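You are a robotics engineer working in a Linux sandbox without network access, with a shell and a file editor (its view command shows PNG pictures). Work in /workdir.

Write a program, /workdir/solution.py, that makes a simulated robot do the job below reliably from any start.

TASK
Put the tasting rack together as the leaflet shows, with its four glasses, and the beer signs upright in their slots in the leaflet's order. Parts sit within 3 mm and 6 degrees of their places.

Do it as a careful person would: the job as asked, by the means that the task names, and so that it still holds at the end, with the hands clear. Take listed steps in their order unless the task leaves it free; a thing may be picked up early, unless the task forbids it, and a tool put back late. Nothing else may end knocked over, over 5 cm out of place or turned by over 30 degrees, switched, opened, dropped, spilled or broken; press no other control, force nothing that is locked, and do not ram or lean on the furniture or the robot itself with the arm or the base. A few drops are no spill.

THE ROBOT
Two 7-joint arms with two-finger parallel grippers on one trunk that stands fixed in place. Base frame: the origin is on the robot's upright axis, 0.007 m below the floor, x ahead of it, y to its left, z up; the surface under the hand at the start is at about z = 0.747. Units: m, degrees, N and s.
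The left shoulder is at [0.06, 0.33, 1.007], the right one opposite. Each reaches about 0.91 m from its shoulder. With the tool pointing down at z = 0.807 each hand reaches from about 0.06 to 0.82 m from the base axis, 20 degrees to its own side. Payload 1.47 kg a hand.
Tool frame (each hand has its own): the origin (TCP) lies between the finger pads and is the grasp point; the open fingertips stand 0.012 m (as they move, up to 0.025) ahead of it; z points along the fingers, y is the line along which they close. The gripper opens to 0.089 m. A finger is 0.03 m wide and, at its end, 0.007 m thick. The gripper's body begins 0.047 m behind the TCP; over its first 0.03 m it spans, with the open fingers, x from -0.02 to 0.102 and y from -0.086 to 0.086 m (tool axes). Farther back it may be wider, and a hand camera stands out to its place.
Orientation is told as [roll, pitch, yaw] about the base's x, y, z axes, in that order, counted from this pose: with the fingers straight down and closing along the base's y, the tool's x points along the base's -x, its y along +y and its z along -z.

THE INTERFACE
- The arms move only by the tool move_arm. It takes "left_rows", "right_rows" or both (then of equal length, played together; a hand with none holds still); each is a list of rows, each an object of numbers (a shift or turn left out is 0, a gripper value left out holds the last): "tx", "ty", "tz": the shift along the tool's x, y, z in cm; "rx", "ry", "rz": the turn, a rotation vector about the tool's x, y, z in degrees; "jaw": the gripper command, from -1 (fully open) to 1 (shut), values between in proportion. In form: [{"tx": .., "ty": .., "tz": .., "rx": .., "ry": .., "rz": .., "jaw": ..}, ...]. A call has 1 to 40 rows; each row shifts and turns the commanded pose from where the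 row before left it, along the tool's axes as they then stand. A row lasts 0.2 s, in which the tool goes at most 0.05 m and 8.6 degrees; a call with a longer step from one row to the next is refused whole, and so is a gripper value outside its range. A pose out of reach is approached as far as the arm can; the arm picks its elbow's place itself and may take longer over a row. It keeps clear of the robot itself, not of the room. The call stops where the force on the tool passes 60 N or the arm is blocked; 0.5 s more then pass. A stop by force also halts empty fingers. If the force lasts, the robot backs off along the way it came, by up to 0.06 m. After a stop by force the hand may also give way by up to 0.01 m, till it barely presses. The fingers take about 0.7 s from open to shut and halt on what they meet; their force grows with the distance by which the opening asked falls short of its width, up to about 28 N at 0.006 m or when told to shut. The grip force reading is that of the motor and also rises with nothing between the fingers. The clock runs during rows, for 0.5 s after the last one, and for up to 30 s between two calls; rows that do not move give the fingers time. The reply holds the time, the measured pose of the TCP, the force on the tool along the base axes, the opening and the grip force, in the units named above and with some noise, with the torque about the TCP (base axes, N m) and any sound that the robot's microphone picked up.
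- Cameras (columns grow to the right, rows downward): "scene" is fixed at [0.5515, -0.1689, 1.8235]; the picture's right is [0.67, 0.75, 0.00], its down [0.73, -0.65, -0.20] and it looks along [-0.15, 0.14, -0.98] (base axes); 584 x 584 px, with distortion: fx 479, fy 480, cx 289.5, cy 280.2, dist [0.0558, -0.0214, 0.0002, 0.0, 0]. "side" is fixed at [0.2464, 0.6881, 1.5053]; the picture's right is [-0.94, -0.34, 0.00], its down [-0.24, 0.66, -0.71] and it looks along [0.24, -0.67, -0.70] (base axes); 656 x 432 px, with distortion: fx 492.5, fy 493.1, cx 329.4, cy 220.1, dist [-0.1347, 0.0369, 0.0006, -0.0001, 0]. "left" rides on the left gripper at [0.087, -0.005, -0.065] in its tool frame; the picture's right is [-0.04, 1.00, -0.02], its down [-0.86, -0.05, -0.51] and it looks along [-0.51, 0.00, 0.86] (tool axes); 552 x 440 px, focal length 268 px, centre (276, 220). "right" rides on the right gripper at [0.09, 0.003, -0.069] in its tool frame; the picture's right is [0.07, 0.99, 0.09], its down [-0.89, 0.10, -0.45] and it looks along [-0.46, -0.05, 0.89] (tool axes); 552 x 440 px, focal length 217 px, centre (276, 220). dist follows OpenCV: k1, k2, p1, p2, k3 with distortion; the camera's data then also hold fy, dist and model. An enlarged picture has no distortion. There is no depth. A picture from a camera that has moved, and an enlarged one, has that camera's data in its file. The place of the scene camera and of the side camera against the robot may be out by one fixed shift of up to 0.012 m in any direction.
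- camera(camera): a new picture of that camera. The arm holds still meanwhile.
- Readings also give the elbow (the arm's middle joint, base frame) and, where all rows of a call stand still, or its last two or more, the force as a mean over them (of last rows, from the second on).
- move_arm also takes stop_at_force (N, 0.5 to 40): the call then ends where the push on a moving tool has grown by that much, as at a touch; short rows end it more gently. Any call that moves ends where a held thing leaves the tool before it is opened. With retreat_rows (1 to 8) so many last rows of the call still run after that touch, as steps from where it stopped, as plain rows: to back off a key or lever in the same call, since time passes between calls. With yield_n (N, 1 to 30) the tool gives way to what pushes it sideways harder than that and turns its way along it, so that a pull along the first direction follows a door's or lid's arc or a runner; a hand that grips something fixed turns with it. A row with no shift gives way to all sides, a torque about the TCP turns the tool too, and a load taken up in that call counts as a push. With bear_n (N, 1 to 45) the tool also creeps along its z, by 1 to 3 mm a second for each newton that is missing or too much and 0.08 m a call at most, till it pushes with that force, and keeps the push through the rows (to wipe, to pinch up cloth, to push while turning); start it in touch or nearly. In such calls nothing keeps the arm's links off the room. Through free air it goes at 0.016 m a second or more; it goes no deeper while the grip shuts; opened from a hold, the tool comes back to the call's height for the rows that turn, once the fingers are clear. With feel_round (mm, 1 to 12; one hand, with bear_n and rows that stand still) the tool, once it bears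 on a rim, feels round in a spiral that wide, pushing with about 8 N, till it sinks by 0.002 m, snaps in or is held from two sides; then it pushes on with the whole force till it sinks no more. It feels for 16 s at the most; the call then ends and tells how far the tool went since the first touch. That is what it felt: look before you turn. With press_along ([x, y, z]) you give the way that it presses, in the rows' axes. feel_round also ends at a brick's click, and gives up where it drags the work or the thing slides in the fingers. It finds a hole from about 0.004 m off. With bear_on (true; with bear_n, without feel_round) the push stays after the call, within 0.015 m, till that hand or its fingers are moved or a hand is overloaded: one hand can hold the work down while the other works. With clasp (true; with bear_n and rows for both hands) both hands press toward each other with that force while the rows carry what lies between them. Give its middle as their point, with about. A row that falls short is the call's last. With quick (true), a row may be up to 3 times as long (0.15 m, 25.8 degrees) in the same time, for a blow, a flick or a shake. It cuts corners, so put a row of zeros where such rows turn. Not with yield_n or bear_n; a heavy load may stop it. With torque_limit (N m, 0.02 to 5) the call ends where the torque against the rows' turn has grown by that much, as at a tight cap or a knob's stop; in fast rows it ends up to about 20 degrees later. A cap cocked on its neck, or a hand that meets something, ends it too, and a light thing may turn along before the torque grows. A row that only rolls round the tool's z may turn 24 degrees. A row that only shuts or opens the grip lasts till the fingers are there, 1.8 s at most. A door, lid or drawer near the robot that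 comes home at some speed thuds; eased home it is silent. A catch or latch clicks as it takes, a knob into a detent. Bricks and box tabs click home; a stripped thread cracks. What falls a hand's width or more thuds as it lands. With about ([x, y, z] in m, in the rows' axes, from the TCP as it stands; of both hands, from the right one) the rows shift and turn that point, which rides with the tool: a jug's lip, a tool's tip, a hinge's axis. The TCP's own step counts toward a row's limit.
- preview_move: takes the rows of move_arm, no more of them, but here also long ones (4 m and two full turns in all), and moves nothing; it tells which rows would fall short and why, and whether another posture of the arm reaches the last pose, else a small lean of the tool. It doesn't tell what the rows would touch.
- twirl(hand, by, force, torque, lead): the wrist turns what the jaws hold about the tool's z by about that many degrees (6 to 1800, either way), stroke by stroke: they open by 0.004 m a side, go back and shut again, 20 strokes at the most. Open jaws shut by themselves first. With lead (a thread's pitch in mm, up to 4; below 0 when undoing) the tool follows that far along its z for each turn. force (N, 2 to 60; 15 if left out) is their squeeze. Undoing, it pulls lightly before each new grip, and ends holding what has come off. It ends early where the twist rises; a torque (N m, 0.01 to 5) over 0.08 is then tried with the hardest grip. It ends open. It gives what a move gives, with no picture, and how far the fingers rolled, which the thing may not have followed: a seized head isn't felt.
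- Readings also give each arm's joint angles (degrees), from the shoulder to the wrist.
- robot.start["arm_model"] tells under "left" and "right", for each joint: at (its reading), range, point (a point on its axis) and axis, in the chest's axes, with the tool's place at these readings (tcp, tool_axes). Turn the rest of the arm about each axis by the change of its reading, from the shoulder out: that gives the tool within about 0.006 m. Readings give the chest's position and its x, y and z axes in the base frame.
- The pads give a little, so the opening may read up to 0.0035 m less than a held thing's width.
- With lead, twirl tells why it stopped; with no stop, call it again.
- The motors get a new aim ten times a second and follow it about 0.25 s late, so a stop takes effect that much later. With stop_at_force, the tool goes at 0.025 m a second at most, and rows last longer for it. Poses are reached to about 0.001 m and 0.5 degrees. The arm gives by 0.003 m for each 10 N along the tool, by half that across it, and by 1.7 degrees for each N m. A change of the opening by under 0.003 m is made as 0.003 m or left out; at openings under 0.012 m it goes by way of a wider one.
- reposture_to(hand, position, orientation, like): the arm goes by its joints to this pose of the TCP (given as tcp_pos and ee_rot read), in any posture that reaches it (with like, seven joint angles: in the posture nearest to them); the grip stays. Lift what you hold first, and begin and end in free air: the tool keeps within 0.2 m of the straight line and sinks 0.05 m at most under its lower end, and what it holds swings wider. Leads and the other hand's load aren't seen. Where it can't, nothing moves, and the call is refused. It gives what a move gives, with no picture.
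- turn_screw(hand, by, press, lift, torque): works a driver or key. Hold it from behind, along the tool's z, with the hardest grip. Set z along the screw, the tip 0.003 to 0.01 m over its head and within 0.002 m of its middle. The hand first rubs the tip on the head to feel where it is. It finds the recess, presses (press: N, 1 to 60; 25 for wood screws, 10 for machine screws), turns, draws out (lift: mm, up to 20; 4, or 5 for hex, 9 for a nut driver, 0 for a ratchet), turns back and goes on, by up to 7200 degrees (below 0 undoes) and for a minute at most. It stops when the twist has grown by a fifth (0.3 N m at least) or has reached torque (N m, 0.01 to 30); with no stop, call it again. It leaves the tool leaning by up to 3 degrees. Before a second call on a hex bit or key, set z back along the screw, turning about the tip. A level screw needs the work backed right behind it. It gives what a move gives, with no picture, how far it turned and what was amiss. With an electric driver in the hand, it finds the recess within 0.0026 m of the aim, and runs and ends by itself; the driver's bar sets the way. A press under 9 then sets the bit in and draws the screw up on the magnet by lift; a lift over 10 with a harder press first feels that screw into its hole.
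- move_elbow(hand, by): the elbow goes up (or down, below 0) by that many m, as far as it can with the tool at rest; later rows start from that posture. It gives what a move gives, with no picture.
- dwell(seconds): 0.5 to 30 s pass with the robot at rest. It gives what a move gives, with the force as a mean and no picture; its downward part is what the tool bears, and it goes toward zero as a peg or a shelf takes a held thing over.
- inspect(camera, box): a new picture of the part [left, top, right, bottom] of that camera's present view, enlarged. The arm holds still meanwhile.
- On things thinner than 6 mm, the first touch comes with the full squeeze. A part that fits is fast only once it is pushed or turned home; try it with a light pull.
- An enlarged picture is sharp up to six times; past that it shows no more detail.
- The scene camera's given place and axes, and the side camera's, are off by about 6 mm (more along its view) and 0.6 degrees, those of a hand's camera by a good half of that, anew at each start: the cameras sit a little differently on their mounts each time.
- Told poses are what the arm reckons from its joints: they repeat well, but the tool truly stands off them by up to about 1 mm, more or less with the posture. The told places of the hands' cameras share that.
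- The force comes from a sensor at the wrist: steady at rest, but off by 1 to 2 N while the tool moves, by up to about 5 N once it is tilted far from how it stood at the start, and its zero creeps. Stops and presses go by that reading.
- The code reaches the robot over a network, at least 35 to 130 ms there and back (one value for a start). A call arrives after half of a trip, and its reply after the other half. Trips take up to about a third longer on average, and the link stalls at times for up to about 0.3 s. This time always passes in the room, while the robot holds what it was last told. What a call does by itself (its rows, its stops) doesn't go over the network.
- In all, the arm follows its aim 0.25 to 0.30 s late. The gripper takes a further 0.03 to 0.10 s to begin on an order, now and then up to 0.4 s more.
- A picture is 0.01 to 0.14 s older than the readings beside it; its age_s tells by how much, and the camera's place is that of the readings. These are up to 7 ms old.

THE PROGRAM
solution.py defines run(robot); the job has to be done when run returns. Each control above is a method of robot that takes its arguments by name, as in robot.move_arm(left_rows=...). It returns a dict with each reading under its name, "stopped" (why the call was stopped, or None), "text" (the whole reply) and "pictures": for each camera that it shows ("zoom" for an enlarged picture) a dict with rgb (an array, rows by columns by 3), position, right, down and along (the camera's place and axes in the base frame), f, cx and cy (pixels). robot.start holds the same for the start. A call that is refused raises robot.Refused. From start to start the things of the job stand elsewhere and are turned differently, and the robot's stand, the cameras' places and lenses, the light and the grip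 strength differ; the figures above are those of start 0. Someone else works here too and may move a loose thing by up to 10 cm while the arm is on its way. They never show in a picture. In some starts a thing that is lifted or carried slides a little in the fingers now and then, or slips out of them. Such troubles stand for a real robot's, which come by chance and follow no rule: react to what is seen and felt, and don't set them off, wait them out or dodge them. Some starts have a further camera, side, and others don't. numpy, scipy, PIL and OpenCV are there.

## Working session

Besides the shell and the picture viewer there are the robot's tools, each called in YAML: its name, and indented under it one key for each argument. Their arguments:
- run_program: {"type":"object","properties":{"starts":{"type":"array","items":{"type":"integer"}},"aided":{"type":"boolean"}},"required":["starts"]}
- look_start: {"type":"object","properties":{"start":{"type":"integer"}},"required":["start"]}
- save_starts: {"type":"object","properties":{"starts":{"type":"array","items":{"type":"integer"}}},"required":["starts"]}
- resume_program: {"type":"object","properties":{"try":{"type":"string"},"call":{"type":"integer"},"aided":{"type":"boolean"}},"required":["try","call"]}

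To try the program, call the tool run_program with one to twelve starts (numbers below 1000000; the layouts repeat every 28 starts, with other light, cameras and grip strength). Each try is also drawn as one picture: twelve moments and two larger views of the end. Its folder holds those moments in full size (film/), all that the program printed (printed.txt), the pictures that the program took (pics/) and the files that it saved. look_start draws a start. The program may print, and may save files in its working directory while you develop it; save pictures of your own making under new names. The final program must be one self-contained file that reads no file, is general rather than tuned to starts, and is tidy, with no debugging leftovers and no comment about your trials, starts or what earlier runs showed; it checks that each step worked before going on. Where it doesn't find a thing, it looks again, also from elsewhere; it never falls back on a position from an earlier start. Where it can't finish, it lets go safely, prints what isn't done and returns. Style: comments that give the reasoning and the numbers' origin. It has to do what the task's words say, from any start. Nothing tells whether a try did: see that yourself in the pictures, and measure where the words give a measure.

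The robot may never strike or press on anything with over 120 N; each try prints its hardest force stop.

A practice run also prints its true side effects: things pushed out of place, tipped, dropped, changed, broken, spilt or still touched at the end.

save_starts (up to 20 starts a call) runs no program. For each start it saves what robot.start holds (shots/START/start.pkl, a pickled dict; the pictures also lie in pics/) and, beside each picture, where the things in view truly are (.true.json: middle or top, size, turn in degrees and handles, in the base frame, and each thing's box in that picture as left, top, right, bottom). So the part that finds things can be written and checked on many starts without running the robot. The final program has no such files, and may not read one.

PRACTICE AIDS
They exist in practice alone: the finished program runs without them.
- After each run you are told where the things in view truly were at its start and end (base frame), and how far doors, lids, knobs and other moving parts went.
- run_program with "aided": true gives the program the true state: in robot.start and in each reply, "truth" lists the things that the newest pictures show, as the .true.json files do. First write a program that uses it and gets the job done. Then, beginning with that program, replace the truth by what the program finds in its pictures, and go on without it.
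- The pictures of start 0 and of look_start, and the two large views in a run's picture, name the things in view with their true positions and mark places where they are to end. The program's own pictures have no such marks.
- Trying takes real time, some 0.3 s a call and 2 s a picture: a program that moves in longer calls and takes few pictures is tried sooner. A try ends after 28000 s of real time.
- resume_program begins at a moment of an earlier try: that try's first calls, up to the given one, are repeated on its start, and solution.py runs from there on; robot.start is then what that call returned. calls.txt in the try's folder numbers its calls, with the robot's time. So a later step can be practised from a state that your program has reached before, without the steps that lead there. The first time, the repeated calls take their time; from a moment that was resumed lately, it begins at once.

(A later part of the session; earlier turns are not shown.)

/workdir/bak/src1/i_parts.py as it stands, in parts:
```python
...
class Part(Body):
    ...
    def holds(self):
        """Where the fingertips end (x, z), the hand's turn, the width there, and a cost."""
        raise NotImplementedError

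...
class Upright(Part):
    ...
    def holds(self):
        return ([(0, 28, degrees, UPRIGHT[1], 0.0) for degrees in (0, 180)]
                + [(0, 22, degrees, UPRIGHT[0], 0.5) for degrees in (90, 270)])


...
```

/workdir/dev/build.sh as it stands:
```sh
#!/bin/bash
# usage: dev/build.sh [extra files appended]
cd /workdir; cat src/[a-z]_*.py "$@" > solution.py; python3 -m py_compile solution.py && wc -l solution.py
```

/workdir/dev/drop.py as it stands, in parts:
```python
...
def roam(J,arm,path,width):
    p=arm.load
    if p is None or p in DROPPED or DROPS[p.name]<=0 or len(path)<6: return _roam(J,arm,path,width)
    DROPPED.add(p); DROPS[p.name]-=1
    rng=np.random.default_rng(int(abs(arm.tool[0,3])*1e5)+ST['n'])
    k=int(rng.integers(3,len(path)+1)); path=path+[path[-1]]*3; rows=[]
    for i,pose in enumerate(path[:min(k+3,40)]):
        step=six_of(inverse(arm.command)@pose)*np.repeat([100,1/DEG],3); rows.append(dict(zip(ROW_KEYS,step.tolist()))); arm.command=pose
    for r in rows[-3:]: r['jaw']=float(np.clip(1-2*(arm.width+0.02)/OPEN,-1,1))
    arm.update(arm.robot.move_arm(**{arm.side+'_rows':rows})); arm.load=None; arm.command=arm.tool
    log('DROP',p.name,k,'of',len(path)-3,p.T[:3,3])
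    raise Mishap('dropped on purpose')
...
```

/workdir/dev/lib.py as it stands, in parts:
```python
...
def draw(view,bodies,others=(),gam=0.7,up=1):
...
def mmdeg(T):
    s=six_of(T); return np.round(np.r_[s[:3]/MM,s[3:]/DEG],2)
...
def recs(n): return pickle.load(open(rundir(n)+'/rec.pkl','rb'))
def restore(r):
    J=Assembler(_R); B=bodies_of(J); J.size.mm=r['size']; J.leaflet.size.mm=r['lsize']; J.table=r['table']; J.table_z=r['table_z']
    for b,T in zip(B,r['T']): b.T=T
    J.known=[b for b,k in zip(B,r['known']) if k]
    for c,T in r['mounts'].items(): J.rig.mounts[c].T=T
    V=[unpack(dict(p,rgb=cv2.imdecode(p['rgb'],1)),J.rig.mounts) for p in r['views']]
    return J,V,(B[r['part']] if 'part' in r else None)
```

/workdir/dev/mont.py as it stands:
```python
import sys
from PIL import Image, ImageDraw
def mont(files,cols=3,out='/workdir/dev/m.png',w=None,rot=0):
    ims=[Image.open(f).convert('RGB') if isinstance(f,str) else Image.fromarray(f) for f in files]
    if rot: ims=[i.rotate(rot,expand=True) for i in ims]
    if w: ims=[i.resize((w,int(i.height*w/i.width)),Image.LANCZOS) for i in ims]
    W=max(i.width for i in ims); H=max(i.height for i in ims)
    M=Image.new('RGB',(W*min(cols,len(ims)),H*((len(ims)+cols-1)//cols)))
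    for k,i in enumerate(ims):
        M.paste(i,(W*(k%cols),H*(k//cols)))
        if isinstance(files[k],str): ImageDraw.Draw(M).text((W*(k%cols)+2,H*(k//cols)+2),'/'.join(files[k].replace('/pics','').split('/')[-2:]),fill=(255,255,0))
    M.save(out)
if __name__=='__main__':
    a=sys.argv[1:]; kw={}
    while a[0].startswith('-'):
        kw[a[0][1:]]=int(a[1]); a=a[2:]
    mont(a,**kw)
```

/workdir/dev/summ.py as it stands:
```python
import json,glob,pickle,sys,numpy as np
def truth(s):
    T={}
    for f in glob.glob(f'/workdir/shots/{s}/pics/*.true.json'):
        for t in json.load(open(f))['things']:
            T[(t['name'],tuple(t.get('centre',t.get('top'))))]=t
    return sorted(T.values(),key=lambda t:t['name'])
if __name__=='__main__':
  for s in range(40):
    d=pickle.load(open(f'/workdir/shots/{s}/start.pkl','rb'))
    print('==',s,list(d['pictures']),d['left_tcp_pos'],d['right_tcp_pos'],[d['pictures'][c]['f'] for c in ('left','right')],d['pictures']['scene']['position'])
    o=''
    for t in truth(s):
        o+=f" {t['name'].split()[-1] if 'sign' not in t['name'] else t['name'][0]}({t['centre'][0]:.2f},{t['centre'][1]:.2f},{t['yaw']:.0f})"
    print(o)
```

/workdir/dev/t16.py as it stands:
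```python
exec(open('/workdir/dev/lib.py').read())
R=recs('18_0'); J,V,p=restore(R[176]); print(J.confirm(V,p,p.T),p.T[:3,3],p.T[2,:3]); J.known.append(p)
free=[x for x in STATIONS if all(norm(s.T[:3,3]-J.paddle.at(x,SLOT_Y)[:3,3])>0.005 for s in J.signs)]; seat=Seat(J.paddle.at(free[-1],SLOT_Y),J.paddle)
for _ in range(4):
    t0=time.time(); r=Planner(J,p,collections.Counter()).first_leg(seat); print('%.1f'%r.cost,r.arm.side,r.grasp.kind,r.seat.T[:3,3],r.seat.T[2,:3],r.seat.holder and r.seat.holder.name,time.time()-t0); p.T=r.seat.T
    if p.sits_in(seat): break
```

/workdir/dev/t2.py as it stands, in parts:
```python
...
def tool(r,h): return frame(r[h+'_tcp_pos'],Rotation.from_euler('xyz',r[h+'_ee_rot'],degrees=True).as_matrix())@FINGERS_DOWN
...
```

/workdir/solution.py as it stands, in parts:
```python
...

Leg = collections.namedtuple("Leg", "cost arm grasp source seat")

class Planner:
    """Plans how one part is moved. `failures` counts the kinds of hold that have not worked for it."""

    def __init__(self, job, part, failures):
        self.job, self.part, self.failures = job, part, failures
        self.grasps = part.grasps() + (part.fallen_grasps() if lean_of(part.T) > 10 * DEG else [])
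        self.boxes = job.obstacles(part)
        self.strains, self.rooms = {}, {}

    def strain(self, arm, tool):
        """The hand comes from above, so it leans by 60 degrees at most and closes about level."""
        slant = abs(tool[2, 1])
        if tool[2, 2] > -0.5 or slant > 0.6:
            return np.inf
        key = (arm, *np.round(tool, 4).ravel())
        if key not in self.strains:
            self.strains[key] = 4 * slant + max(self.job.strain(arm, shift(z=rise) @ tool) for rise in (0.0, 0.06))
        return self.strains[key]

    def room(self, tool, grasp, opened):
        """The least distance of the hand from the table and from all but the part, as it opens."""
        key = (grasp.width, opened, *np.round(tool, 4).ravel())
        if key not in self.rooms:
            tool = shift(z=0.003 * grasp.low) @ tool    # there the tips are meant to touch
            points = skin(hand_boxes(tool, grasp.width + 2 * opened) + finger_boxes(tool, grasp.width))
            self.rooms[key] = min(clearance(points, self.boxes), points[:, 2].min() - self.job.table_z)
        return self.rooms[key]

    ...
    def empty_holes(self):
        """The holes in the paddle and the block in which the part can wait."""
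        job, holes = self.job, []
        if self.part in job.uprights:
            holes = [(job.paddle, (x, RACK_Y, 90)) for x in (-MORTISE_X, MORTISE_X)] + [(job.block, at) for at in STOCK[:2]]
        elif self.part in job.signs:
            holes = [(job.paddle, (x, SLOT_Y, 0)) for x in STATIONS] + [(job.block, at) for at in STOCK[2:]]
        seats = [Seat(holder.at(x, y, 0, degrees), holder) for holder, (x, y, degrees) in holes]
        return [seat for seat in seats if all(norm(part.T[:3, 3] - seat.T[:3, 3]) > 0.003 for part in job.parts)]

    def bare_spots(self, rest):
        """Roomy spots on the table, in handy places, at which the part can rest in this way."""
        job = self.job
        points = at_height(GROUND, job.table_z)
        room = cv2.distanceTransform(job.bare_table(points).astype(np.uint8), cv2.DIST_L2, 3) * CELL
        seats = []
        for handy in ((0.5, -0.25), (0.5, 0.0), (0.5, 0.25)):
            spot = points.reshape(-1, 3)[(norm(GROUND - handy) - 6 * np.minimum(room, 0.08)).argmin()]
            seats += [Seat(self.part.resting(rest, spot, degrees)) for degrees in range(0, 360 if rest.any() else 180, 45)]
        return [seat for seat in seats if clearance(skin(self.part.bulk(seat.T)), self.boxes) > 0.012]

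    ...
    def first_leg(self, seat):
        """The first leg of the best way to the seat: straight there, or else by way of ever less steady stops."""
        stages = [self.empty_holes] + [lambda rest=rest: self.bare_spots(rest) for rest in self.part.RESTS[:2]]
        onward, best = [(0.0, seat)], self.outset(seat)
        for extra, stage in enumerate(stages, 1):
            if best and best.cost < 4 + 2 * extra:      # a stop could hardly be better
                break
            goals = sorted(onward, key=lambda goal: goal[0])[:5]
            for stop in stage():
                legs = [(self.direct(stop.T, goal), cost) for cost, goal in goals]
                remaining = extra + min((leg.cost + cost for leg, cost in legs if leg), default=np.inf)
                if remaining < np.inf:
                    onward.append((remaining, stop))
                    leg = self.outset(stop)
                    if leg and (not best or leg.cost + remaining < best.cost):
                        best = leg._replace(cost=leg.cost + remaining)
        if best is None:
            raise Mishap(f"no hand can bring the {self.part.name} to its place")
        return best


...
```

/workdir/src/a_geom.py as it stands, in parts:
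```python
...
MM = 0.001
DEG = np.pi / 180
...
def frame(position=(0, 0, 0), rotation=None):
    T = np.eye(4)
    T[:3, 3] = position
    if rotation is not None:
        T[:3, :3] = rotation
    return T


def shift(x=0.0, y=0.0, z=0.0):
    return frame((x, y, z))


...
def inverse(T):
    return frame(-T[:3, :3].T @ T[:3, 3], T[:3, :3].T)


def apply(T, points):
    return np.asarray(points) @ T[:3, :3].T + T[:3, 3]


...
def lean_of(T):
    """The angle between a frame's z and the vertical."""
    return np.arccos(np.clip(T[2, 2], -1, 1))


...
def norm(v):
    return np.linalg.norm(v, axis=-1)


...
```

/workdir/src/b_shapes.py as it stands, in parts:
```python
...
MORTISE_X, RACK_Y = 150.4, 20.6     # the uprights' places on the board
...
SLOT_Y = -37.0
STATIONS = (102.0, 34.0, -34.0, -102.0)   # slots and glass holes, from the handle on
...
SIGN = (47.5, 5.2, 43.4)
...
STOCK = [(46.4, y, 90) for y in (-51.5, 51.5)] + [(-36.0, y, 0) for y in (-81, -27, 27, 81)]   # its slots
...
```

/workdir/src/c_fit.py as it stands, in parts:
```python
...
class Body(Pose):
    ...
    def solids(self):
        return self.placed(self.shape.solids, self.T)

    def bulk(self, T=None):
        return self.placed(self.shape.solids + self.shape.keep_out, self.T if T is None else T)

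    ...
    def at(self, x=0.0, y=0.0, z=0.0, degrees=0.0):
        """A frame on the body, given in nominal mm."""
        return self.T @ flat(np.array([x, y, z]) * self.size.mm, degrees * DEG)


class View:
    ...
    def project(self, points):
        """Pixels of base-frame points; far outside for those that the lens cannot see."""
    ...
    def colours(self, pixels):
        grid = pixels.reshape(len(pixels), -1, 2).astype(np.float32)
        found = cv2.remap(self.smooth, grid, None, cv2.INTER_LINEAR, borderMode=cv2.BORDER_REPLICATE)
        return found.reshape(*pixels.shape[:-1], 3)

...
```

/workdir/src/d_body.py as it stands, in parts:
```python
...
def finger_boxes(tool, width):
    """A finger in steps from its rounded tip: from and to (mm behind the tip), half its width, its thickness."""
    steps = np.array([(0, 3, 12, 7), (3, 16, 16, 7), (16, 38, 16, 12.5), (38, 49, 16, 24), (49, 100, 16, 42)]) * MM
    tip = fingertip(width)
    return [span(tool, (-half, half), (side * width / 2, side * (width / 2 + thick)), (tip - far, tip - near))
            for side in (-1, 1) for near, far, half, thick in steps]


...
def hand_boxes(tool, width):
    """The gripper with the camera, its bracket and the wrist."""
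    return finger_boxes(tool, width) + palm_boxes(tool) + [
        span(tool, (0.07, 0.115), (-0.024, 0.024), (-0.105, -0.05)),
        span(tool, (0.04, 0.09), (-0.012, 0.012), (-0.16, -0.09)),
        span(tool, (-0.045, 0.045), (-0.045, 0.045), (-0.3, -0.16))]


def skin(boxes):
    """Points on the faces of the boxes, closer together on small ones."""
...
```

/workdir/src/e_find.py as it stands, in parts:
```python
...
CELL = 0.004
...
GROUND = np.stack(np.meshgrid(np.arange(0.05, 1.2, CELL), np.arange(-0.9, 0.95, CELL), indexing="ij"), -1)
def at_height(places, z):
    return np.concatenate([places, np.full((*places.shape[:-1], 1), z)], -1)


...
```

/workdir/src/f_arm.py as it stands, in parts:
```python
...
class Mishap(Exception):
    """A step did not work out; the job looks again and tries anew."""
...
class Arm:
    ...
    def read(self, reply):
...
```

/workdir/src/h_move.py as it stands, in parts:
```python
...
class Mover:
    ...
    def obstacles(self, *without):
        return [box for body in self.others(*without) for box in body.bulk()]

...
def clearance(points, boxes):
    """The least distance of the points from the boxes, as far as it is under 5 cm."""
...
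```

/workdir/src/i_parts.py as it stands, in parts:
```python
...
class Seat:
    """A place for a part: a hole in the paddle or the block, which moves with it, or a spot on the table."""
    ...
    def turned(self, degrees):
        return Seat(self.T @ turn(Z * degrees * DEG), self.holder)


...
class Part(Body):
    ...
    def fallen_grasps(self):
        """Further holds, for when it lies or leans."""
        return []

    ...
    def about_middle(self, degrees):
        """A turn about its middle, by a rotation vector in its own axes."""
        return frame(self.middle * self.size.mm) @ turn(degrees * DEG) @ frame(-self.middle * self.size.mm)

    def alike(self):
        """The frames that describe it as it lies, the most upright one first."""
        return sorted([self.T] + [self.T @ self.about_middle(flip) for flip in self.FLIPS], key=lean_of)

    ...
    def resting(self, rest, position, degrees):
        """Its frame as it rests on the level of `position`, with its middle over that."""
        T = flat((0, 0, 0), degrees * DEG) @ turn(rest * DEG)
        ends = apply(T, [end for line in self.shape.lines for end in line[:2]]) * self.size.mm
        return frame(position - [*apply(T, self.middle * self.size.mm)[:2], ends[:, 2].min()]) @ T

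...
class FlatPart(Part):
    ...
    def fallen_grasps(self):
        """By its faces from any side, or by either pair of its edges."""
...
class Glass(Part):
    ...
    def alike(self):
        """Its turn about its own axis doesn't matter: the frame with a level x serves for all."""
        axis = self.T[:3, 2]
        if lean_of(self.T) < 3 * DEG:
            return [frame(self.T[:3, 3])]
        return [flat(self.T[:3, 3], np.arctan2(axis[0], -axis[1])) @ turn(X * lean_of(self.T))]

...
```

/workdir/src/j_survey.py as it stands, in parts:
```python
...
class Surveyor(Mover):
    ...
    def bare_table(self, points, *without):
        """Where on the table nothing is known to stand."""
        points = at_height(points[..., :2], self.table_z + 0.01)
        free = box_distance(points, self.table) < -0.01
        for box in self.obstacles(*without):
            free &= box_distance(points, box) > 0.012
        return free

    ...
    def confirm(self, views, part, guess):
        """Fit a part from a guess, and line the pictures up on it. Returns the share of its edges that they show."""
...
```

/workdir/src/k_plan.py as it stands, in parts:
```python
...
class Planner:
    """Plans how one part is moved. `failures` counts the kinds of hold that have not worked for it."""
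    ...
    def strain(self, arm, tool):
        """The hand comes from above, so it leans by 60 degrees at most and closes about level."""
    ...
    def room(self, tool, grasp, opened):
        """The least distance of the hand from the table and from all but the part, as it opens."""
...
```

```bash
cd /workdir && cat > /tmp/t.py <<'E'
exec(open('/workdir/dev/lib.py').read())
R=recs('18_0'); J,V,p=restore(R[176]); J.confirm(V,p,p.T); J.known.append(p)
print(mmdeg(inverse(J.paddle.T)@p.solids()[0][0]),p.T[:3,0])
mont([draw(v,[p],J.known) for v in V],cols=2)
P=Planner(J,p,collections.Counter()); out=[]
for g in P.grasps:
    T=p.T@g.T
    if T[2,2]<-0.5 and abs(T[2,1])<0.6:
        out.append((round(float(P.room(T,g,g.room)/MM),1),g.kind,[round(float(P.strain(a,T)),1) for a in J.arms]))
for o in sorted(out,reverse=True)[:22]: print(o)
E
python3 /tmp/t.py
```

```text
[-204.86  -36.11    3.64    1.39 -179.7     0.39] [0.2984 0.9544 0.0052]
(18.7, (180, 180, 0), [0.0, inf])
(18.7, (0, 180, 0), [0.0, 1.2])
(18.6, (180, 195, 0), [0.0, inf])
(18.6, (0, 165, 0), [0.0, inf])
(15.7, (180, 210, 0), [0.0, inf])
(15.7, (0, 150, 0), [0.0, inf])
(12.6, (180, 225, 0), [0.0, inf])
(9.5, (180, 240, 0), [0.1, inf])
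(4.6, (0, 195, 0), [0.0, 0.9])
(1.1, (180, 165, 0), [0.0, 2.4])
(-4.0, (0, 225, 0), [0.0, 1.5])
(-4.4, (180, 150, 0), [0.0, 1.7])
(-4.4, (0, 210, 0), [0.0, 0.9])
(-5.7, (270, -144, 0), [inf, inf])
(-5.7, (270, -144, 0), [inf, inf])
(-5.7, (90, 144, 0), [0.0, inf])
(-5.7, (90, 144, 0), [0.0, inf])
(-5.8, (0, 135, 0), [0.0, inf])
(-5.9, (270, -126, 0), [inf, inf])
(-5.9, (270, -144, 0), [inf, inf])
(-5.9, (90, 144, 0), [0.0, inf])
(-6.0, (270, -126, 0), [inf, inf])
```

View /workdir/dev/m.png

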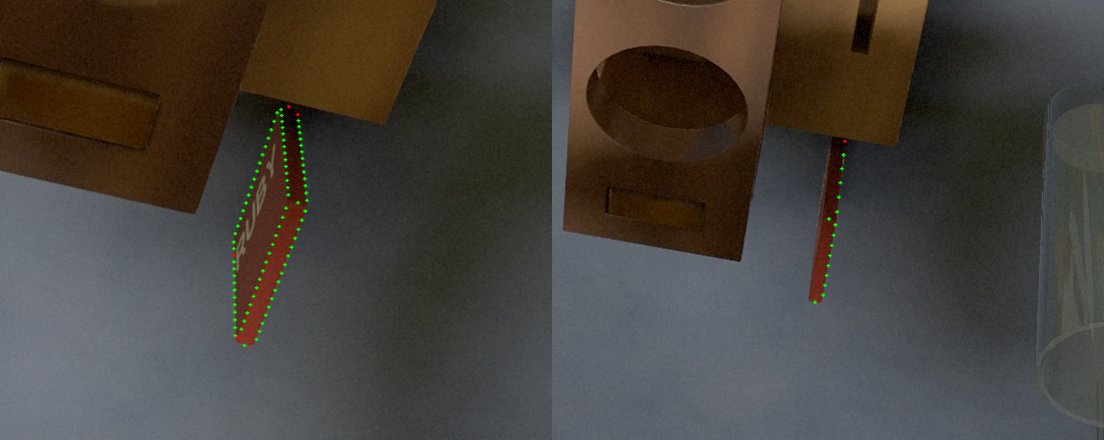

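```bash
cd /workdir && cat dev/t8.py; cp src/k_plan.py bak/k_plan_old.py; cat > src/k_plan.py <<'E'


# ---------------------------------------------------------------------------
# Choosing the hand, the hold and any stop on the way
# ---------------------------------------------------------------------------

LET_GO = 0.004              # each finger opens this far to let go

Leg = collections.namedtuple("Leg", "cost arm grasp source seat")


class Planner:
    """Plans how one part is moved. `failures` counts the kinds of hold that have not worked for it."""

    def __init__(self, job, part, failures):
        self.job, self.part, self.fallen = job, part, lean_of(part.T) > 10 * DEG
        grasps = part.grasps() + (part.fallen_grasps() if self.fallen else [])
        self.holds = list(itertools.product(job.arms, grasps))
        self.hold_costs = np.array([grasp.cost + failures[arm, grasp.kind] for arm, grasp in self.holds])
        self.boxes = job.obstacles(part)
        self.hands, self.known_costs = {}, {}

    def room(self, tool, grasp, opened):
        """The least distance of the hand from the table and from all but the part, as it opens."""
        if (grasp.width, opened) not in self.hands:
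            boxes = hand_boxes(np.eye(4), grasp.width + 2 * opened) + finger_boxes(np.eye(4), grasp.width)
            self.hands[grasp.width, opened] = skin(boxes)
        points = apply(tool, self.hands[grasp.width, opened]) + 0.003 * grasp.low * Z   # low tips are meant to touch
        return min(clearance(points, self.boxes), points[:, 2].min() - self.job.table_z)

    def pose_cost(self, arm, tool, grasp, opened):
        """The hand comes from above, so it leans by 60 degrees at most and closes about level."""
        slant = abs(tool[2, 1])
        if tool[2, 2] > -0.48 or slant > 0.6:
            return np.inf
        key = (arm, grasp.width, opened, *np.round(tool, 4).ravel())
        if key not in self.known_costs:
            strain = max(self.job.strain(arm, shift(z=rise) @ tool) for rise in (0.0, 0.06))
            room = self.room(tool, grasp, opened) if strain < np.inf else 0
            self.known_costs[key] = 4 * slant + strain + max(1 - room / 0.005, 0) if room > MM else np.inf
        return self.known_costs[key]

    def taking(self, T):
        """For each hold, the cost of taking the part from this frame."""
        return self.hold_costs + [self.pose_cost(arm, T @ grasp.T, grasp, grasp.room)
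                                  + 2 * norm((T @ grasp.T)[:3, 3] - arm.shoulder) for arm, grasp in self.holds]

    def putting(self, seat):
        """For each turn at which the part fits a seat and for each hold, the cost of putting it there."""
        frames = [seat.turned(degrees).T for degrees in self.part.TURNS]
        return np.array([[self.pose_cost(arm, T @ grasp.T, grasp, LET_GO) + 0.1 * norm(T[:3, 0] - self.part.T[:3, 0])
                          for arm, grasp in self.holds] for T in frames])

    def empty_holes(self):
        """The holes in the paddle and the block in which the part can wait."""
        job, part, holes = self.job, self.part, []
        if part in job.uprights:
            holes = [(job.paddle, (x, RACK_Y, 90)) for x in (-MORTISE_X, MORTISE_X)]
            holes += [(job.block, hole) for hole in STOCK[:2]]
        elif part in job.signs:
            holes = [(job.paddle, (x, SLOT_Y, 0)) for x in STATIONS] + [(job.block, hole) for hole in STOCK[2:]]
        seats = [Seat(holder.at(x, y, 0, degrees), holder) for holder, (x, y, degrees) in holes]
        seats = [seat for seat in seats if all(norm(other.T[:3, 3] - seat.T[:3, 3]) > 0.025 for other in job.parts)]
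        if part in job.signs and lean_of(part.T) > 100 * DEG:
            # No hand turns a sign over at one go, but it also fits a slot on its side.
            rise = shift(z=(SIGN[0] - SIGN[2]) / 2 * job.size.mm)
            rolls = rise @ part.about_middle(90 * Y), rise @ part.about_middle(-90 * Y), part.about_middle(180 * Y)
            seats += [Seat(seat.T @ roll, seat.holder) for seat in seats for roll in rolls]
        return seats

    def bare_spots(self, rest):
        """Roomy spots on the table, in handy places, at which the part can rest in this way."""
        points = at_height(GROUND, self.job.table_z)
        room = cv2.distanceTransform(self.job.bare_table(points).astype(np.uint8), cv2.DIST_L2, 3) * CELL
        seats = []
        for handy in ((0.5, -0.25), (0.5, 0.0), (0.5, 0.25)):
            spot = points.reshape(-1, 3)[(norm(GROUND - handy) - 6 * np.minimum(room, 0.08)).argmin()]
            headings = range(0, 360 if rest.any() else 180, 45)
            seats += [Seat(self.part.resting(rest, spot, degrees)) for degrees in headings]
        return [seat for seat in seats if clearance(skin(self.part.bulk(seat.T)), self.boxes) > 0.012]

    def stages(self):
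        """Ever less steady places at which the part can be set down to be taken anew."""
        yield self.empty_holes()
        for rest in self.part.RESTS if self.fallen else self.part.RESTS[:1]:
            yield self.bare_spots(rest)

    def cheapest_leg(self, seat, stops):
        """The first leg of the cheapest way to the seat by up to four of the stops (each a cost and a seat)."""
        ends = [seat] + [stop for _, stop in stops]
        putting = np.array([self.putting(end) for end in ends])
        leaving = np.reshape([cost + self.taking(stop.T) for cost, stop in stops], (-1, len(self.holds)))
        onward = np.r_[0, np.full(len(stops), np.inf)]  # from each end to the seat
        for _ in range(5):
            by_end = putting.min(1) + onward[:, None]
            onward[1:] = (leaving + by_end.min(0)).min(1)
        sources = self.part.alike()
        total = np.array([self.taking(source) for source in sources]) + by_end.min(0)
        source, hold = np.unravel_index(total.argmin(), total.shape)
        end = by_end[:, hold].argmin()
        return Leg(total.min(), *self.holds[hold], sources[source],
                   ends[end].turned(self.part.TURNS[putting[end, :, hold].argmin()]))

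    def first_leg(self, seat):
        """The first leg of the best way to the seat: straight there, or else by way of stops."""
        stops, best = [], self.cheapest_leg(seat, [])
        for cost, stage in enumerate(self.stages(), 1):
            if best.cost < 4 + 2 * cost:                # a further stop could hardly be better
                break
            stops += [(cost, stop) for stop in stage]
            best = self.cheapest_leg(seat, stops)
        if best.cost == np.inf:
            raise Mishap(f"no hand can bring the {self.part.name} to its place")
        return best
E
python3 dev/t16.py
```

```text
# offline planner test with truth
exec(open('/workdir/dev/lib.py').read())
class R: Refused=Exception
def world(s):
    r=R(); r.start=pickle.load(open(f'/workdir/shots/{s}/start.pkl','rb')); TR=truth(s)
    J=Assembler(r); V=list(J.rig.first.values()); J.first_look(V); mm=J.size.mm; z=J.table_z
    def get(n): return [t for t in TR if n in t['name']]
    U=np.array([t['centre'][:2] for t in get('upright')]); S={t['name'].split()[0]:np.array(t['centre'][:2]) for t in get('sign')}
    if len(U)<2 or len(S)<4 or len(get('tasting glass'))<4 or not get('rail'): return None
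    sm=np.mean(list(S.values()),0); d=unit(U.mean(0)-sm)
    J.block.T=flat([*(sm+d*36*mm),z+18.4*mm],np.arctan2(d[1],d[0])); J.known+=[J.block,*J.carry_along(J.block)]
    J.signs=[min(J.signs,key=lambda p:norm(p.T[:2,3]-S[c])) for c in ('black','yellow','green','red')]
    t=get('rail')[0]; J.rail.T=flat([*t['centre'][:2],t['centre'][2]+6.1*mm],t['yaw']*DEG)
    for g,t in zip(J.glasses,get('tasting glass')): g.T=shift(*t['centre'][:2],z)
    J.known+=[J.rail,*J.glasses]
    return J
def fake(J,out):
    def install(part,seat,lost=False):
        for k in range(4):
            try: leg=Planner(J,part,collections.Counter()).first_leg(seat)
            except Mishap: out.append(part.name[0].upper()+'!!!'); part.T=seat.T; part.seat=seat; return True
            part.T=leg.seat.T; part.seat=leg.seat if leg.seat.holder else None
            out.append('%s%s%s:%.1f%s'%(part.name[0],leg.arm.side[0].upper(),'%d/%d'%(leg.grasp.width/MM,leg.grasp.kind[1]) if leg.grasp.cost>0.45 else '',leg.cost,'' if part.sits_in(seat) else '>'+(leg.seat.holder.name if leg.seat.holder else 'table%d'%(lean_of(part.T)/DEG))))
            if part.sits_in(seat): return True
    J.install=install
if __name__=='__main__':
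  for s in range(int(sys.argv[1]),int(sys.argv[2])):
    J=world(s); t0=time.time()
    if J is None: print(s,'incomplete truth'); continue
    out=[]; fake(J,out); J.assemble(); print(s,' '.join(out),'%.0fs'%(time.time()-t0),flush=True)
0.8981977114322344 [0.5018 0.1873 0.7806] [ 0.0052 -0.0043 -1.    ]
14.4 left (180, 225, 0) [ 0.5321 -0.3324  0.779 ] [1. 0. 0.] block 20.61300754547119
7.4 right (0, 45, 0) [ 0.4252 -0.3521  0.7646] [0. 0. 1.] block 2.039046049118042
1.6 right (180, 0, 0) [0.4687 0.09   0.7646] [0. 0. 1.] paddle 0.2974400520324707
```

```bash
cd /workdir && sed -i 's/    J.install=install/    J.install=install; J.map_rest=J.look_round=J.rig.picture=lambda *a: None/' dev/t8.py && (python3 dev/t8.py 0 14 > /tmp/a.txt & python3 dev/t8.py 14 28 > /tmp/b.txt; wait; cat /tmp/a.txt /tmp/b.txt)
```

```text
0 uR:1.6 uR:1.0 rR:1.4 sR:1.6 sR:1.9 sR:1.2 sR:1.3 gR:1.0 gL:1.4 gL:0.8 gL:1.3 4s
1 uR:1.8 uR:1.3 rL:1.3 sR:1.7 sR:1.5 sR:1.7 sR:1.2 gL53/-12:1.3 gL:1.0 gL:1.2 gL:1.6 4s
2 uR:1.7 uR:1.0 rR:1.9 sR:1.7 sR:1.5 sR:1.3 sR:1.5 gL:1.5 gL51/-12:1.6 gL:1.3 gL51/12:2.1 3s
3 uR62/24:5.2 uR:1.2 rL:1.4 sR49/12:4.2 sR:2.2 sR:2.2 sR:1.7 gL:0.9 gL:1.3 gL56/24:3.0 gL56/24:4.0 3s
4 uL:3.0 uR:1.1 rR:2.4 sL45/0:3.0 sR:2.3 sR:1.8 sR:1.5 gL51/12:2.1 gL:0.9 gL:1.2 gL:1.3 4s
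5 uR:2.0 uR:1.3 rR:1.7 sR:2.2 sR:1.7 sR:1.3 sR:1.5 gL:1.2 gL51/-12:2.0 gL51/-12:1.7 gL:1.2 4s
6 uL12/12:3.8 uR:1.2 rL:1.2 sL:2.6 sR:2.6 sR:2.1 sR:1.8 gL:0.9 gL:1.1 gL:1.0 gL55/-12:1.8 4s
7 uR:4.3>paddle uL55/0:1.8 uR11/12:2.2 rL:1.4 sR4/12:4.1 sR:2.9 sR:3.2 sR:2.0 gL:1.0 gL:1.1 gL:0.9 gL:1.0 4s
8 uR:2.2 uR:0.9 rR:1.4 sR46/-12:3.2 sR:1.7 sR46/-12:3.6 sR:1.1 gL:1.3 gL:1.2 gL:1.2 gL:1.6 4s
9 uR62/24:4.9 uR:1.4 rL:1.4 sR:2.8 sR:2.3 sR:2.7 sR:1.5 gL:1.0 gL:1.2 gL:0.8 gL:1.0 4s
10 uR60/24:4.8 uR:1.0 rL:1.4 sR:2.7 sR:2.6 sR:1.5 sR:1.4 gL:1.0 gL:0.9 gL:1.1 gL:1.4 4s
11 uR54/12:3.9 uR:1.2 rL27/10:3.0 sR:2.6 sR:1.7 sR:1.5 sR:1.5 gL49/12:2.0 gL:1.1 gL:0.9 gL:1.5 4s
12 uR:2.1 uR12/-12:1.7 rR:1.7 sR:2.4 sR:2.0 sR:1.6 sR:2.0 gL56/-12:1.8 gL56/-12:1.8 gL:1.1 gL:1.0 3s
13 uL:2.5 uR:1.4 rL28/18:4.5 sL:2.2 sL:2.2 sR:2.1 sR:1.9 gL:1.3 gL:1.2 gL:1.2 gL:1.1 3s
14 uL11/-24:4.6 uR:1.5 rL:1.4 sR:3.5 sR:2.5 sR:2.5 sR:1.7 gL:1.2 gL:0.9 gL:0.9 gL:1.3 3s
15 uR12/12:3.0 uR:1.4 rL:1.3 sR:2.3 sR:2.2 sR:1.6 sR:1.5 gL:1.0 gL:1.0 gL55/-12:1.4 gL:1.1 3s
16 uR:1.8 uR:1.3 rL:1.4 sR:1.9 sR:1.7 sR:1.5 sR:1.3 gL:1.3 gL53/-12:1.4 gL:1.1 gL:1.6 3s
17 uR55/12:3.1 uR:1.1 rL:1.4 sR:2.1 sR:1.7 sR:1.6 sR:1.2 gL:0.9 gL:1.3 gL:0.9 gL:1.1 4s
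18 uR59/0:2.5 uR12/12:2.7 rR28/10:3.0 sR47/12:3.2 sR:1.6 sR47/12:4.1 sR:1.5 gL53/12:2.5 gL53/-12:1.9 gL:1.2 gL:1.1 3s
19 uR:1.7 uR:1.2 rR28/18:4.8 sR:1.5 sR:1.4 sR:1.3 sR:1.5 gL:1.1 gL:1.3 gL:1.1 gL52/12:2.5 3s
20 uR12/12:2.8 uR:1.2 rR:1.7 sR:1.7 sR:1.6 sR:1.5 sR:1.3 gL54/12:2.5 gL:1.1 gL:1.1 gL:1.4 3s
21 uR12/12:2.6 uR:1.2 rL:1.4 sR:2.2 sR:2.0 sR:1.6 sR:1.7 gL:0.9 gL:1.2 gL:1.2 gL56/-12:1.7 4s
22 uR:2.3 uR:1.0 rL:1.1 sR:2.1 sR:1.9 sR:1.7 sR:1.5 gL:1.2 gL:0.9 gL54/-12:1.7 gL:1.4 3s
23 uL:2.9 uR11/-24:2.3 rL:1.2 sL:2.3 sL:2.1 sL:2.2 sR:1.3 gL:1.4 gL:0.9 gL:1.3 gL:1.1 3s
24 uR11/12:3.4 uR:1.4 rR:2.8 sR45/12:4.1 sR:2.0 sR:1.6 sR45/12:4.5 gL:1.4 gL:1.8 gL52/-12:1.5 gL:1.0 3s
25 uR:3.4>paddle uL:1.5 uR:1.2 rL60/0:2.2 sR:4.0>paddle sL:1.5 sR47/12:4.0 sR:1.8 sR:1.3 gL54/36:4.4 gL:1.1 gL:1.1 gL54/12:2.3 5s
26 uR:2.7 uR:1.3 rL:1.3 sR:2.4 sR:2.1 sR:1.9 sR:1.7 gL:1.3 gL55/-12:1.3 gL:1.0 gL:0.9 3s
27 uR11/12:3.3 uR:1.4 rR54/0:3.4 sR:2.0 sR:1.7 sR:1.4 sR:1.4 gL:1.1 gL:0.9 gL:1.2 gR:1.1 4s
```

```bash
cd /workdir && sed -i 's/^DROPS=.*/DROPS=dict(upright=0,rail=1,sign=0,glass=3)/; s/k=int(rng.integers(3,len(path)+1))/k=int(rng.integers(2,min(len(path),10)))/' dev/drop.py && dev/build.sh dev/dbg.py dev/drop.py
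```

```text
2572 solution.py
```

run_program:
  starts: [0,1,5,19]
  aided: true

```text
start 0: the program ran to its end; ended at 965 s after 485 calls; force stops 0; side effects: rack rail was dropped, not set down; rack glass was dropped, not set down; rack glass was dropped, not set down; picture: runs/020_start0/film.png
truly, at the start (base frame, m): tasting paddle middle [0.46, -0.058, 0.756], turned -108.0 degrees; rack upright middle [0.407, -0.436, 0.786], turned 94.0 degrees; rack upright middle [0.509, -0.429, 0.786], turned 92.0 degrees; glass rail middle [0.635, -0.054, 0.764], turned -95.0 degrees; tasting glass middle [0.34, 0.001, 0.794], turned 124.0 degrees; tasting glass middle [0.396, 0.334, 0.794], turned 171.0 degrees; tasting glass middle [0.399, 0.172, 0.794], turned -103.0 degrees; tasting glass middle [0.667, 0.391, 0.794], turned 123.0 degrees; red beer sign middle [0.426, -0.352, 0.777], turned 94.0 degrees; green beer sign middle [0.373, -0.355, 0.777], turned 94.0 degrees; yellow beer sign middle [0.479, -0.348, 0.777], turned 94.0 degrees; black beer sign middle [0.533, -0.345, 0.777], turned 94.0 degrees; slotted block middle [0.455, -0.386, 0.756], turned -86.0 degrees; wooden rest middle [0.613, -0.017, 0.752], turned -110.0 degrees
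truly, at the end (base frame, m): tasting paddle middle [0.459, -0.057, 0.756], turned -108.0 degrees; rack upright middle [0.54, 0.118, 0.786], turned 72.0 degrees; rack upright middle [0.445, -0.168, 0.786], turned 71.0 degrees; glass rail middle [0.493, -0.026, 0.812], turned -108.0 degrees; tasting glass middle [0.526, 0.071, 0.813], turned -91.0 degrees; tasting glass middle [0.482, -0.057, 0.813], turned 150.0 degrees; tasting glass middle [0.504, 0.006, 0.813], turned 9.0 degrees; tasting glass middle [0.461, -0.122, 0.813], turned 134.0 degrees; red beer sign middle [0.469, 0.091, 0.777], turned 72.0 degrees; green beer sign middle [0.449, 0.026, 0.777], turned 72.0 degrees; yellow beer sign middle [0.427, -0.039, 0.777], turned 71.0 degrees; black beer sign middle [0.405, -0.103, 0.777], turned 72.0 degrees; wooden rest middle [0.613, -0.017, 0.752], turned -110.0 degrees; rack leaflet middle [0.821, -0.102, 0.89], turned -99.0 degrees; slotted block middle [0.455, -0.386, 0.756], turned -87.0 degrees
Looking again: dropped on purpose.
Looking again: dropped on purpose.
Looking again: no hand can bring the glass to its place.
Looking again: no hand can bring the glass to its place.
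Looking again: no hand can bring the glass to its place.
Looking again: the glass is not where it should be.
Looking again: dropped on purpose.
Looking again: no hand can bring the glass to its place.
Looking again: no hand can bring the glass to its place.
Looking again: dropped on purpose.
The rack is complete.
OK bygr u[(0.6), (0.6)] r[(1.5)] s[(1.1), (0.5), (0.9), (1.7)] g[(1.1), (0.8), (1.7), (1.7)]

start 1: the program ran to its end; ended at 1089 s after 546 calls; force stops 0; side effects: rack glass broken; picture: runs/020_start1/film.png
truly, at the start (base frame, m): tasting paddle middle [0.45, 0.063, 0.749], turned 81.0 degrees; rack upright middle [0.385, -0.348, 0.779], turned 86.0 degrees; rack upright middle [0.487, -0.355, 0.779], turned 86.0 degrees; glass rail middle [0.579, 0.124, 0.758], turned 107.0 degrees; tasting glass middle [0.287, 0.117, 0.787], turned -171.0 degrees; tasting glass middle [0.489, 0.472, 0.787], turned 28.0 degrees; tasting glass middle [0.391, 0.385, 0.787], turned 105.0 degrees; tasting glass middle [0.632, 0.336, 0.787], turned -2.0 degrees; red beer sign middle [0.416, -0.268, 0.771], turned 86.0 degrees; green beer sign middle [0.363, -0.264, 0.771], turned 86.0 degrees; yellow beer sign middle [0.521, -0.276, 0.771], turned -94.0 degrees; black beer sign middle [0.468, -0.272, 0.771], turned -94.0 degrees; slotted block middle [0.439, -0.306, 0.749], turned -94.0 degrees; wooden rest middle [0.577, 0.102, 0.746], turned -99.0 degrees
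truly, at the end (base frame, m): tasting paddle middle [0.45, 0.063, 0.749], turned 81.0 degrees; rack upright middle [0.399, -0.121, 0.779], turned 80.0 degrees; rack upright middle [0.448, 0.172, 0.779], turned 81.0 degrees; glass rail middle [0.424, 0.026, 0.805], turned 80.0 degrees; tasting glass middle [0.232, 0.154, 0.763], turned -116.0 degrees; tasting glass middle [0.408, -0.074, 0.805], turned 18.0 degrees; tasting glass middle [5.764, -0.727, -59.983], turned 16.0 degrees; tasting glass middle [0.429, 0.058, 0.805], turned -64.0 degrees; red beer sign middle [0.464, -0.083, 0.771], turned 81.0 degrees; green beer sign middle [0.474, -0.016, 0.771], turned 81.0 degrees; yellow beer sign middle [0.486, 0.051, 0.771], turned -99.0 degrees; black beer sign middle [0.496, 0.117, 0.771], turned -99.0 degrees; slotted block middle [0.439, -0.306, 0.749], turned -94.0 degrees; wooden rest middle [0.58, 0.102, 0.746], turned -97.0 degrees; rack leaflet middle [0.777, -0.019, 0.867], turned -85.0 degrees
Looking again: the right arm stopped: stopped in row 4 (right hand): the held thing left the tool; the commanded pose is now the measured one.
Looking again: dropped on purpose.
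Looking again: the right arm stopped: stopped in row 18 (right hand): the held thing left the tool; the commanded pose is now the measured one.
Looking again: dropped on purpose.
Looking again: no place for the left hand to wait.
Looking again: no place for the left hand to wait.
Looking again: no place for the left hand to wait.
Looking again: no place for the left hand to wait.
Looking again: no place for the left hand to wait.
Looking again: no place for the left hand to wait.
Looking again: no place for the left hand to wait.
Looking again: no place for the left hand to wait.
Looking again: no place for the left hand to wait.
Looking again: no place for the left hand to wait.
Looking again: no place for the left hand to wait.
Looking again: dropped on purpose.
Looking again: dropped on purpose.
Looking again: no hand can bring the glass to its place.
Looking again: no hand can bring the glass to its place.
Looking again: no hand can bring the glass to its place.
Looking again: no place for the left hand to wait.
Looking again: no place for the left hand to wait.
Looking again: no place for the left hand to wait.
Looking again: no place for the left hand to wait.
Looking again: no place for the left hand to wait.
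Looking again: no place for the left hand to wait.
Looking again: no place for the left hand to wait.
Looking again: no place for the left hand to wait.
Looking again: no place for the left hand to wait.
Looking again: no place for the left hand to wait.
Looking again: no place for the left hand to wait.
Looking again: no place for the left hand to wait.
Giving up: the glass could not be fitted.
Not in place: glass, glass.
BAD bygr u[(0.4), (0.4)] r[(0.9)] s[(1.6), (2.0), (1.3), (1.3)] g[(68.0), (0.7), (66.6), (1.2)]

start 5: the program ran to its end; ended at 83 s after 47 calls; force stops 0; side effects: none; picture: runs/020_start5/film.png
truly, at the start (base frame, m): tasting paddle middle [0.463, -0.012, 0.743], turned -75.0 degrees; rack upright middle [0.584, -0.352, 0.772], turned 94.0 degrees; rack upright middle [0.682, -0.345, 0.772], turned 94.0 degrees; glass rail middle [0.649, -0.009, 0.749], turned 90.0 degrees; tasting glass middle [0.609, 0.29, 0.78], turned -39.0 degrees; tasting glass middle [0.293, 0.408, 0.78], turned -24.0 degrees; tasting glass middle [0.315, 0.226, 0.78], turned 78.0 degrees; tasting glass middle [0.469, 0.392, 0.78], turned -146.0 degrees; red beer sign middle [0.704, -0.265, 0.764], turned 94.0 degrees; green beer sign middle [0.602, -0.272, 0.764], turned -86.0 degrees; yellow beer sign middle [0.551, -0.275, 0.764], turned -86.0 degrees; black beer sign middle [0.653, -0.269, 0.764], turned 94.0 degrees; wooden rest middle [0.62, 0.018, 0.74], turned -87.0 degrees
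truly, at the end (base frame, m): tasting paddle middle [0.463, -0.012, 0.743], turned -75.0 degrees; rack upright middle [0.584, -0.352, 0.772], turned 94.0 degrees; rack upright middle [0.682, -0.345, 0.772], turned 94.0 degrees; glass rail middle [0.649, -0.009, 0.749], turned 90.0 degrees; tasting glass middle [0.609, 0.29, 0.78], turned -39.0 degrees; tasting glass middle [0.293, 0.408, 0.78], turned -24.0 degrees; tasting glass middle [0.315, 0.226, 0.78], turned 78.0 degrees; tasting glass middle [0.469, 0.392, 0.78], turned -146.0 degrees; red beer sign middle [0.704, -0.265, 0.764], turned 94.0 degrees; green beer sign middle [0.602, -0.272, 0.764], turned -86.0 degrees; yellow beer sign middle [0.551, -0.275, 0.764], turned -86.0 degrees; black beer sign middle [0.653, -0.269, 0.764], turned 94.0 degrees; rack leaflet middle [0.803, 0.132, 0.861], turned -85.0 degrees; wooden rest middle [0.62, 0.018, 0.74], turned -87.0 degrees; slotted block middle [0.63, -0.305, 0.743], turned -86.0 degrees
Giving up: the signs cannot be matched with the leaflet.
Not in place: upright, upright, rail, sign, sign, sign, sign, glass, glass, glass, glass.
BAD yyyy u[(460.9), (367.4)] r[(231.9)] s[(233.7), (245.4), (272.4), (310.6)] g[(292.9), (260.4), (236.6), (229.0)]

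start 19: the program ran to its end; ended at 671 s after 387 calls; force stops 0; side effects: none; picture: runs/020_start19/film.png
truly, at the start (base frame, m): tasting paddle middle [0.588, -0.055, 0.743], turned -70.0 degrees; rack upright middle [0.529, -0.417, 0.773], turned 94.0 degrees; rack upright middle [0.629, -0.414, 0.773], turned 92.0 degrees; glass rail middle [0.773, -0.034, 0.752], turned 84.0 degrees; tasting glass middle [0.559, 0.269, 0.781], turned 133.0 degrees; tasting glass middle [0.374, 0.237, 0.781], turned 55.0 degrees; tasting glass middle [0.435, 0.34, 0.781], turned -91.0 degrees; tasting glass middle [0.705, 0.212, 0.781], turned 115.0 degrees; red beer sign middle [0.498, -0.338, 0.765], turned -87.0 degrees; green beer sign middle [0.603, -0.334, 0.765], turned -88.0 degrees; yellow beer sign middle [0.55, -0.336, 0.765], turned 92.0 degrees; black beer sign middle [0.655, -0.333, 0.765], turned 92.0 degrees; slotted block middle [0.578, -0.371, 0.743], turned -88.0 degrees
truly, at the end (base frame, m): tasting paddle middle [0.589, -0.055, 0.743], turned -70.0 degrees; rack upright middle [0.545, 0.129, 0.773], turned 110.0 degrees; rack upright middle [0.644, -0.148, 0.773], turned 110.0 degrees; glass rail middle [0.595, -0.009, 0.799], turned 110.0 degrees; tasting glass middle [0.585, 0.022, 0.799], turned -162.0 degrees; tasting glass middle [0.563, 0.085, 0.799], turned 55.0 degrees; tasting glass middle [0.628, -0.104, 0.799], turned -82.0 degrees; tasting glass middle [0.607, -0.04, 0.799], turned 111.0 degrees; red beer sign middle [0.508, 0.065, 0.765], turned -70.0 degrees; green beer sign middle [0.53, 0.002, 0.765], turned -70.0 degrees; yellow beer sign middle [0.553, -0.061, 0.765], turned 110.0 degrees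; black beer sign middle [0.575, -0.122, 0.765], turned 110.0 degrees; wooden rest middle [0.748, -0.015, 0.74], turned -83.0 degrees; slotted block middle [0.577, -0.371, 0.743], turned -88.0 degrees; rack leaflet middle [0.942, -0.045, 0.862], turned -86.0 degrees
Looking again: dropped on purpose.
Looking again: dropped on purpose.
Looking again: dropped on purpose.
Looking again: dropped on purpose.
Looking again: the paddle is not where it was.
The rack is complete.
OK bygr u[(0.7), (0.7)] r[(0.7)] s[(1.2), (1.4), (1.2), (1.2)] g[(0.6), (1.7), (1.8), (2.3)]
```

```bash
cd /workdir && grep -vE "^ +[0-9]+ +[0-9]+ +(l|r|repost) " runs/020_start5/log.txt | cut -c1-220; python3 - <<'E'
exec(open('/workdir/dev/lib.py').read())
R=recs('20_5'); ims=[]
for r in R:
    if r['tag']=='leaflet' and len(ims)<4:
        J,V,p=restore(r); ims.append(cv2.resize(draw(V[0],[J.leaflet]),(552,440)))
mont(ims,cols=2)
E
```

```text
   3     4 first_look#0 True 3 
  26    48 gauged True 10 size 0.9505 z 0.7338 wob [0.2 0.2 0.3 0.  0.  0. ]
  31    54 find_holder#1 True 6 ('block', array([ 0.63 , -0.305,  0.751]), 'lean 0', [('l', '1.00/31'), ('r', '0.86/19'), ('s', '0.97/49'), ('l', '0.81/48'), ('r', '0.95/64'), ('s', '1.00/9')], array([-0.2, -0.2, -0.5]))
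  35    65    guess#2 0.97 [ 0.649 -0.01   0.754] [0.02 0.19 0.98] lr [-0.7 -0.5 -0.7]
  35    65 FOUND rail [ 0.649 -0.01   0.754] [0.  0.2 1. ] [-0.7 -0.5 -0.7]
  35    65 find_glasses#3 True 6 
  35    65 leaflet ('scene', False) None
  36    65 leaflet ('left', False) None
  36    65 leaflet ('right', False) None
  37    65 leaflet ('left', True) None
  39    80 leaflet ('right', True) None
  39    80 leaflet ('scene', False) None
  40    80 leaflet ('left', False) None
  41    80 leaflet ('right', False) None
  42    80 leaflet ('left', True) None
  44    82 leaflet ('right', True) None
  44    82 MISHAP the signs cannot be matched with the leaflet
  44    82 cpu 18.806816537
  44    82 VERDICT BAD yyyy u[(460.9), (367.4)] r[(231.9)] s[(233.7), (245.4), (272.4), (310.6)] g[(292.9), (260.4), (236.6), (229.0)]
```

View /workdir/dev/m.png

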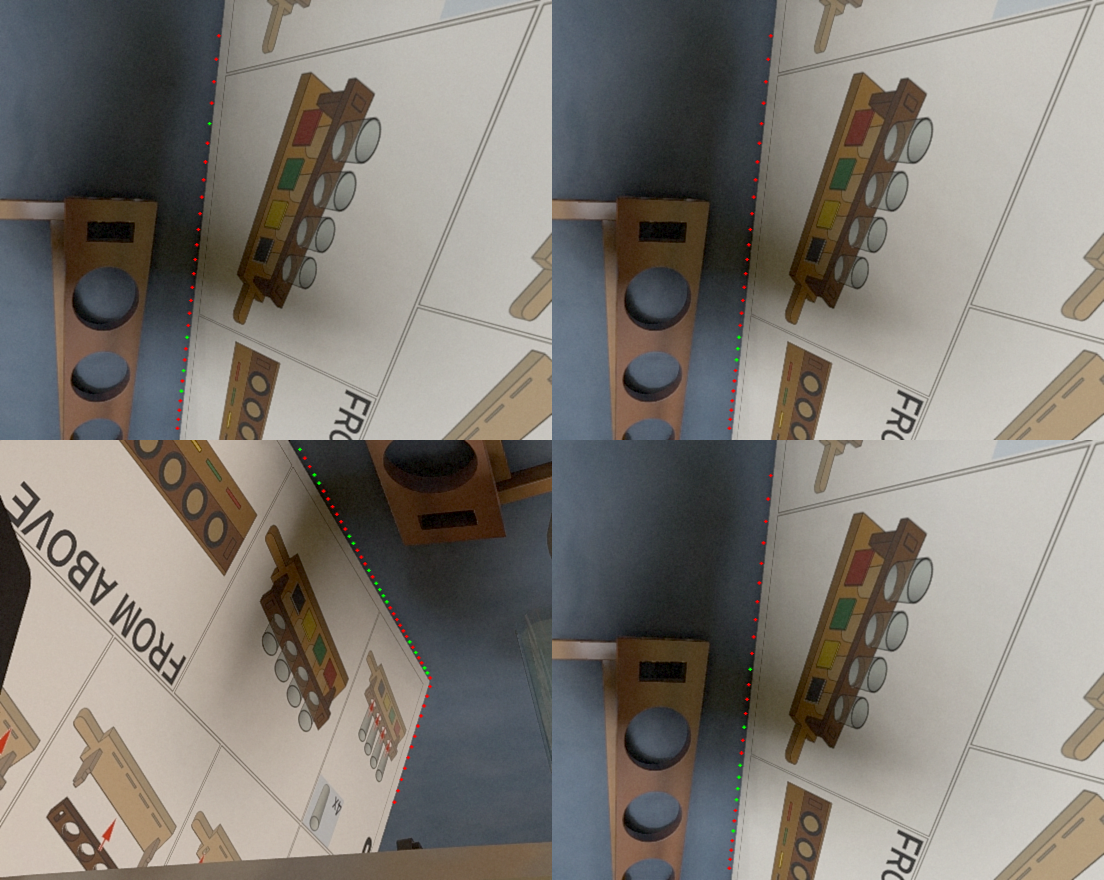

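```bash
cd /workdir && cat > dev/t17.py <<'E'
exec(open('/workdir/dev/lib.py').read())
import os
S=[]
for d in sorted(glob.glob('runs/0*')):
    if not os.path.exists(d+'/rec.pkl') or int(d[5:8])<13: continue
    for r in pickle.load(open(d+'/rec.pkl','rb')):
        if r['tag']=='leaflet': r['run']=d[5:]; S.append(r)
pickle.dump(S,open('dev/leaflets.pkl','wb')); print(len(S))
E
python3 dev/t17.py; python3 - <<'E'
exec(open('/workdir/dev/lib.py').read())
S=pickle.load(open('dev/leaflets.pkl','rb'))
r=[r for r in S if r['run']=='020_start0'][-1]
J,V,_=restore(r); v=V[0]; L=J.leaflet; print(v.cam,L.size.mm)
k=7; a,u=np.arange(-120,60,1/k),np.arange(120,10,-1/k)
im=v.colours(v.project(apply(L.T,at_height(np.stack(np.meshgrid(a,u),-1),0.0)*L.size.mm)))
im=(255*(im/255)**0.6).astype(np.uint8)
for x in range(-120,60,10):
    for y in range(20,120,10): cv2.circle(im,((x+120)*k,(120-y)*k),1,(0,0,255),-1)
    cv2.putText(im,str(x),((x+120)*k-10,12),0,0.4,(0,0,255))
for y in range(20,120,10): cv2.putText(im,str(y),(2,(120-y)*k+4),0,0.4,(0,0,255))
cv2.imwrite('dev/m.png',im[...,::-1])
E
```

```text
47
scene 0.0010195818024079538
```

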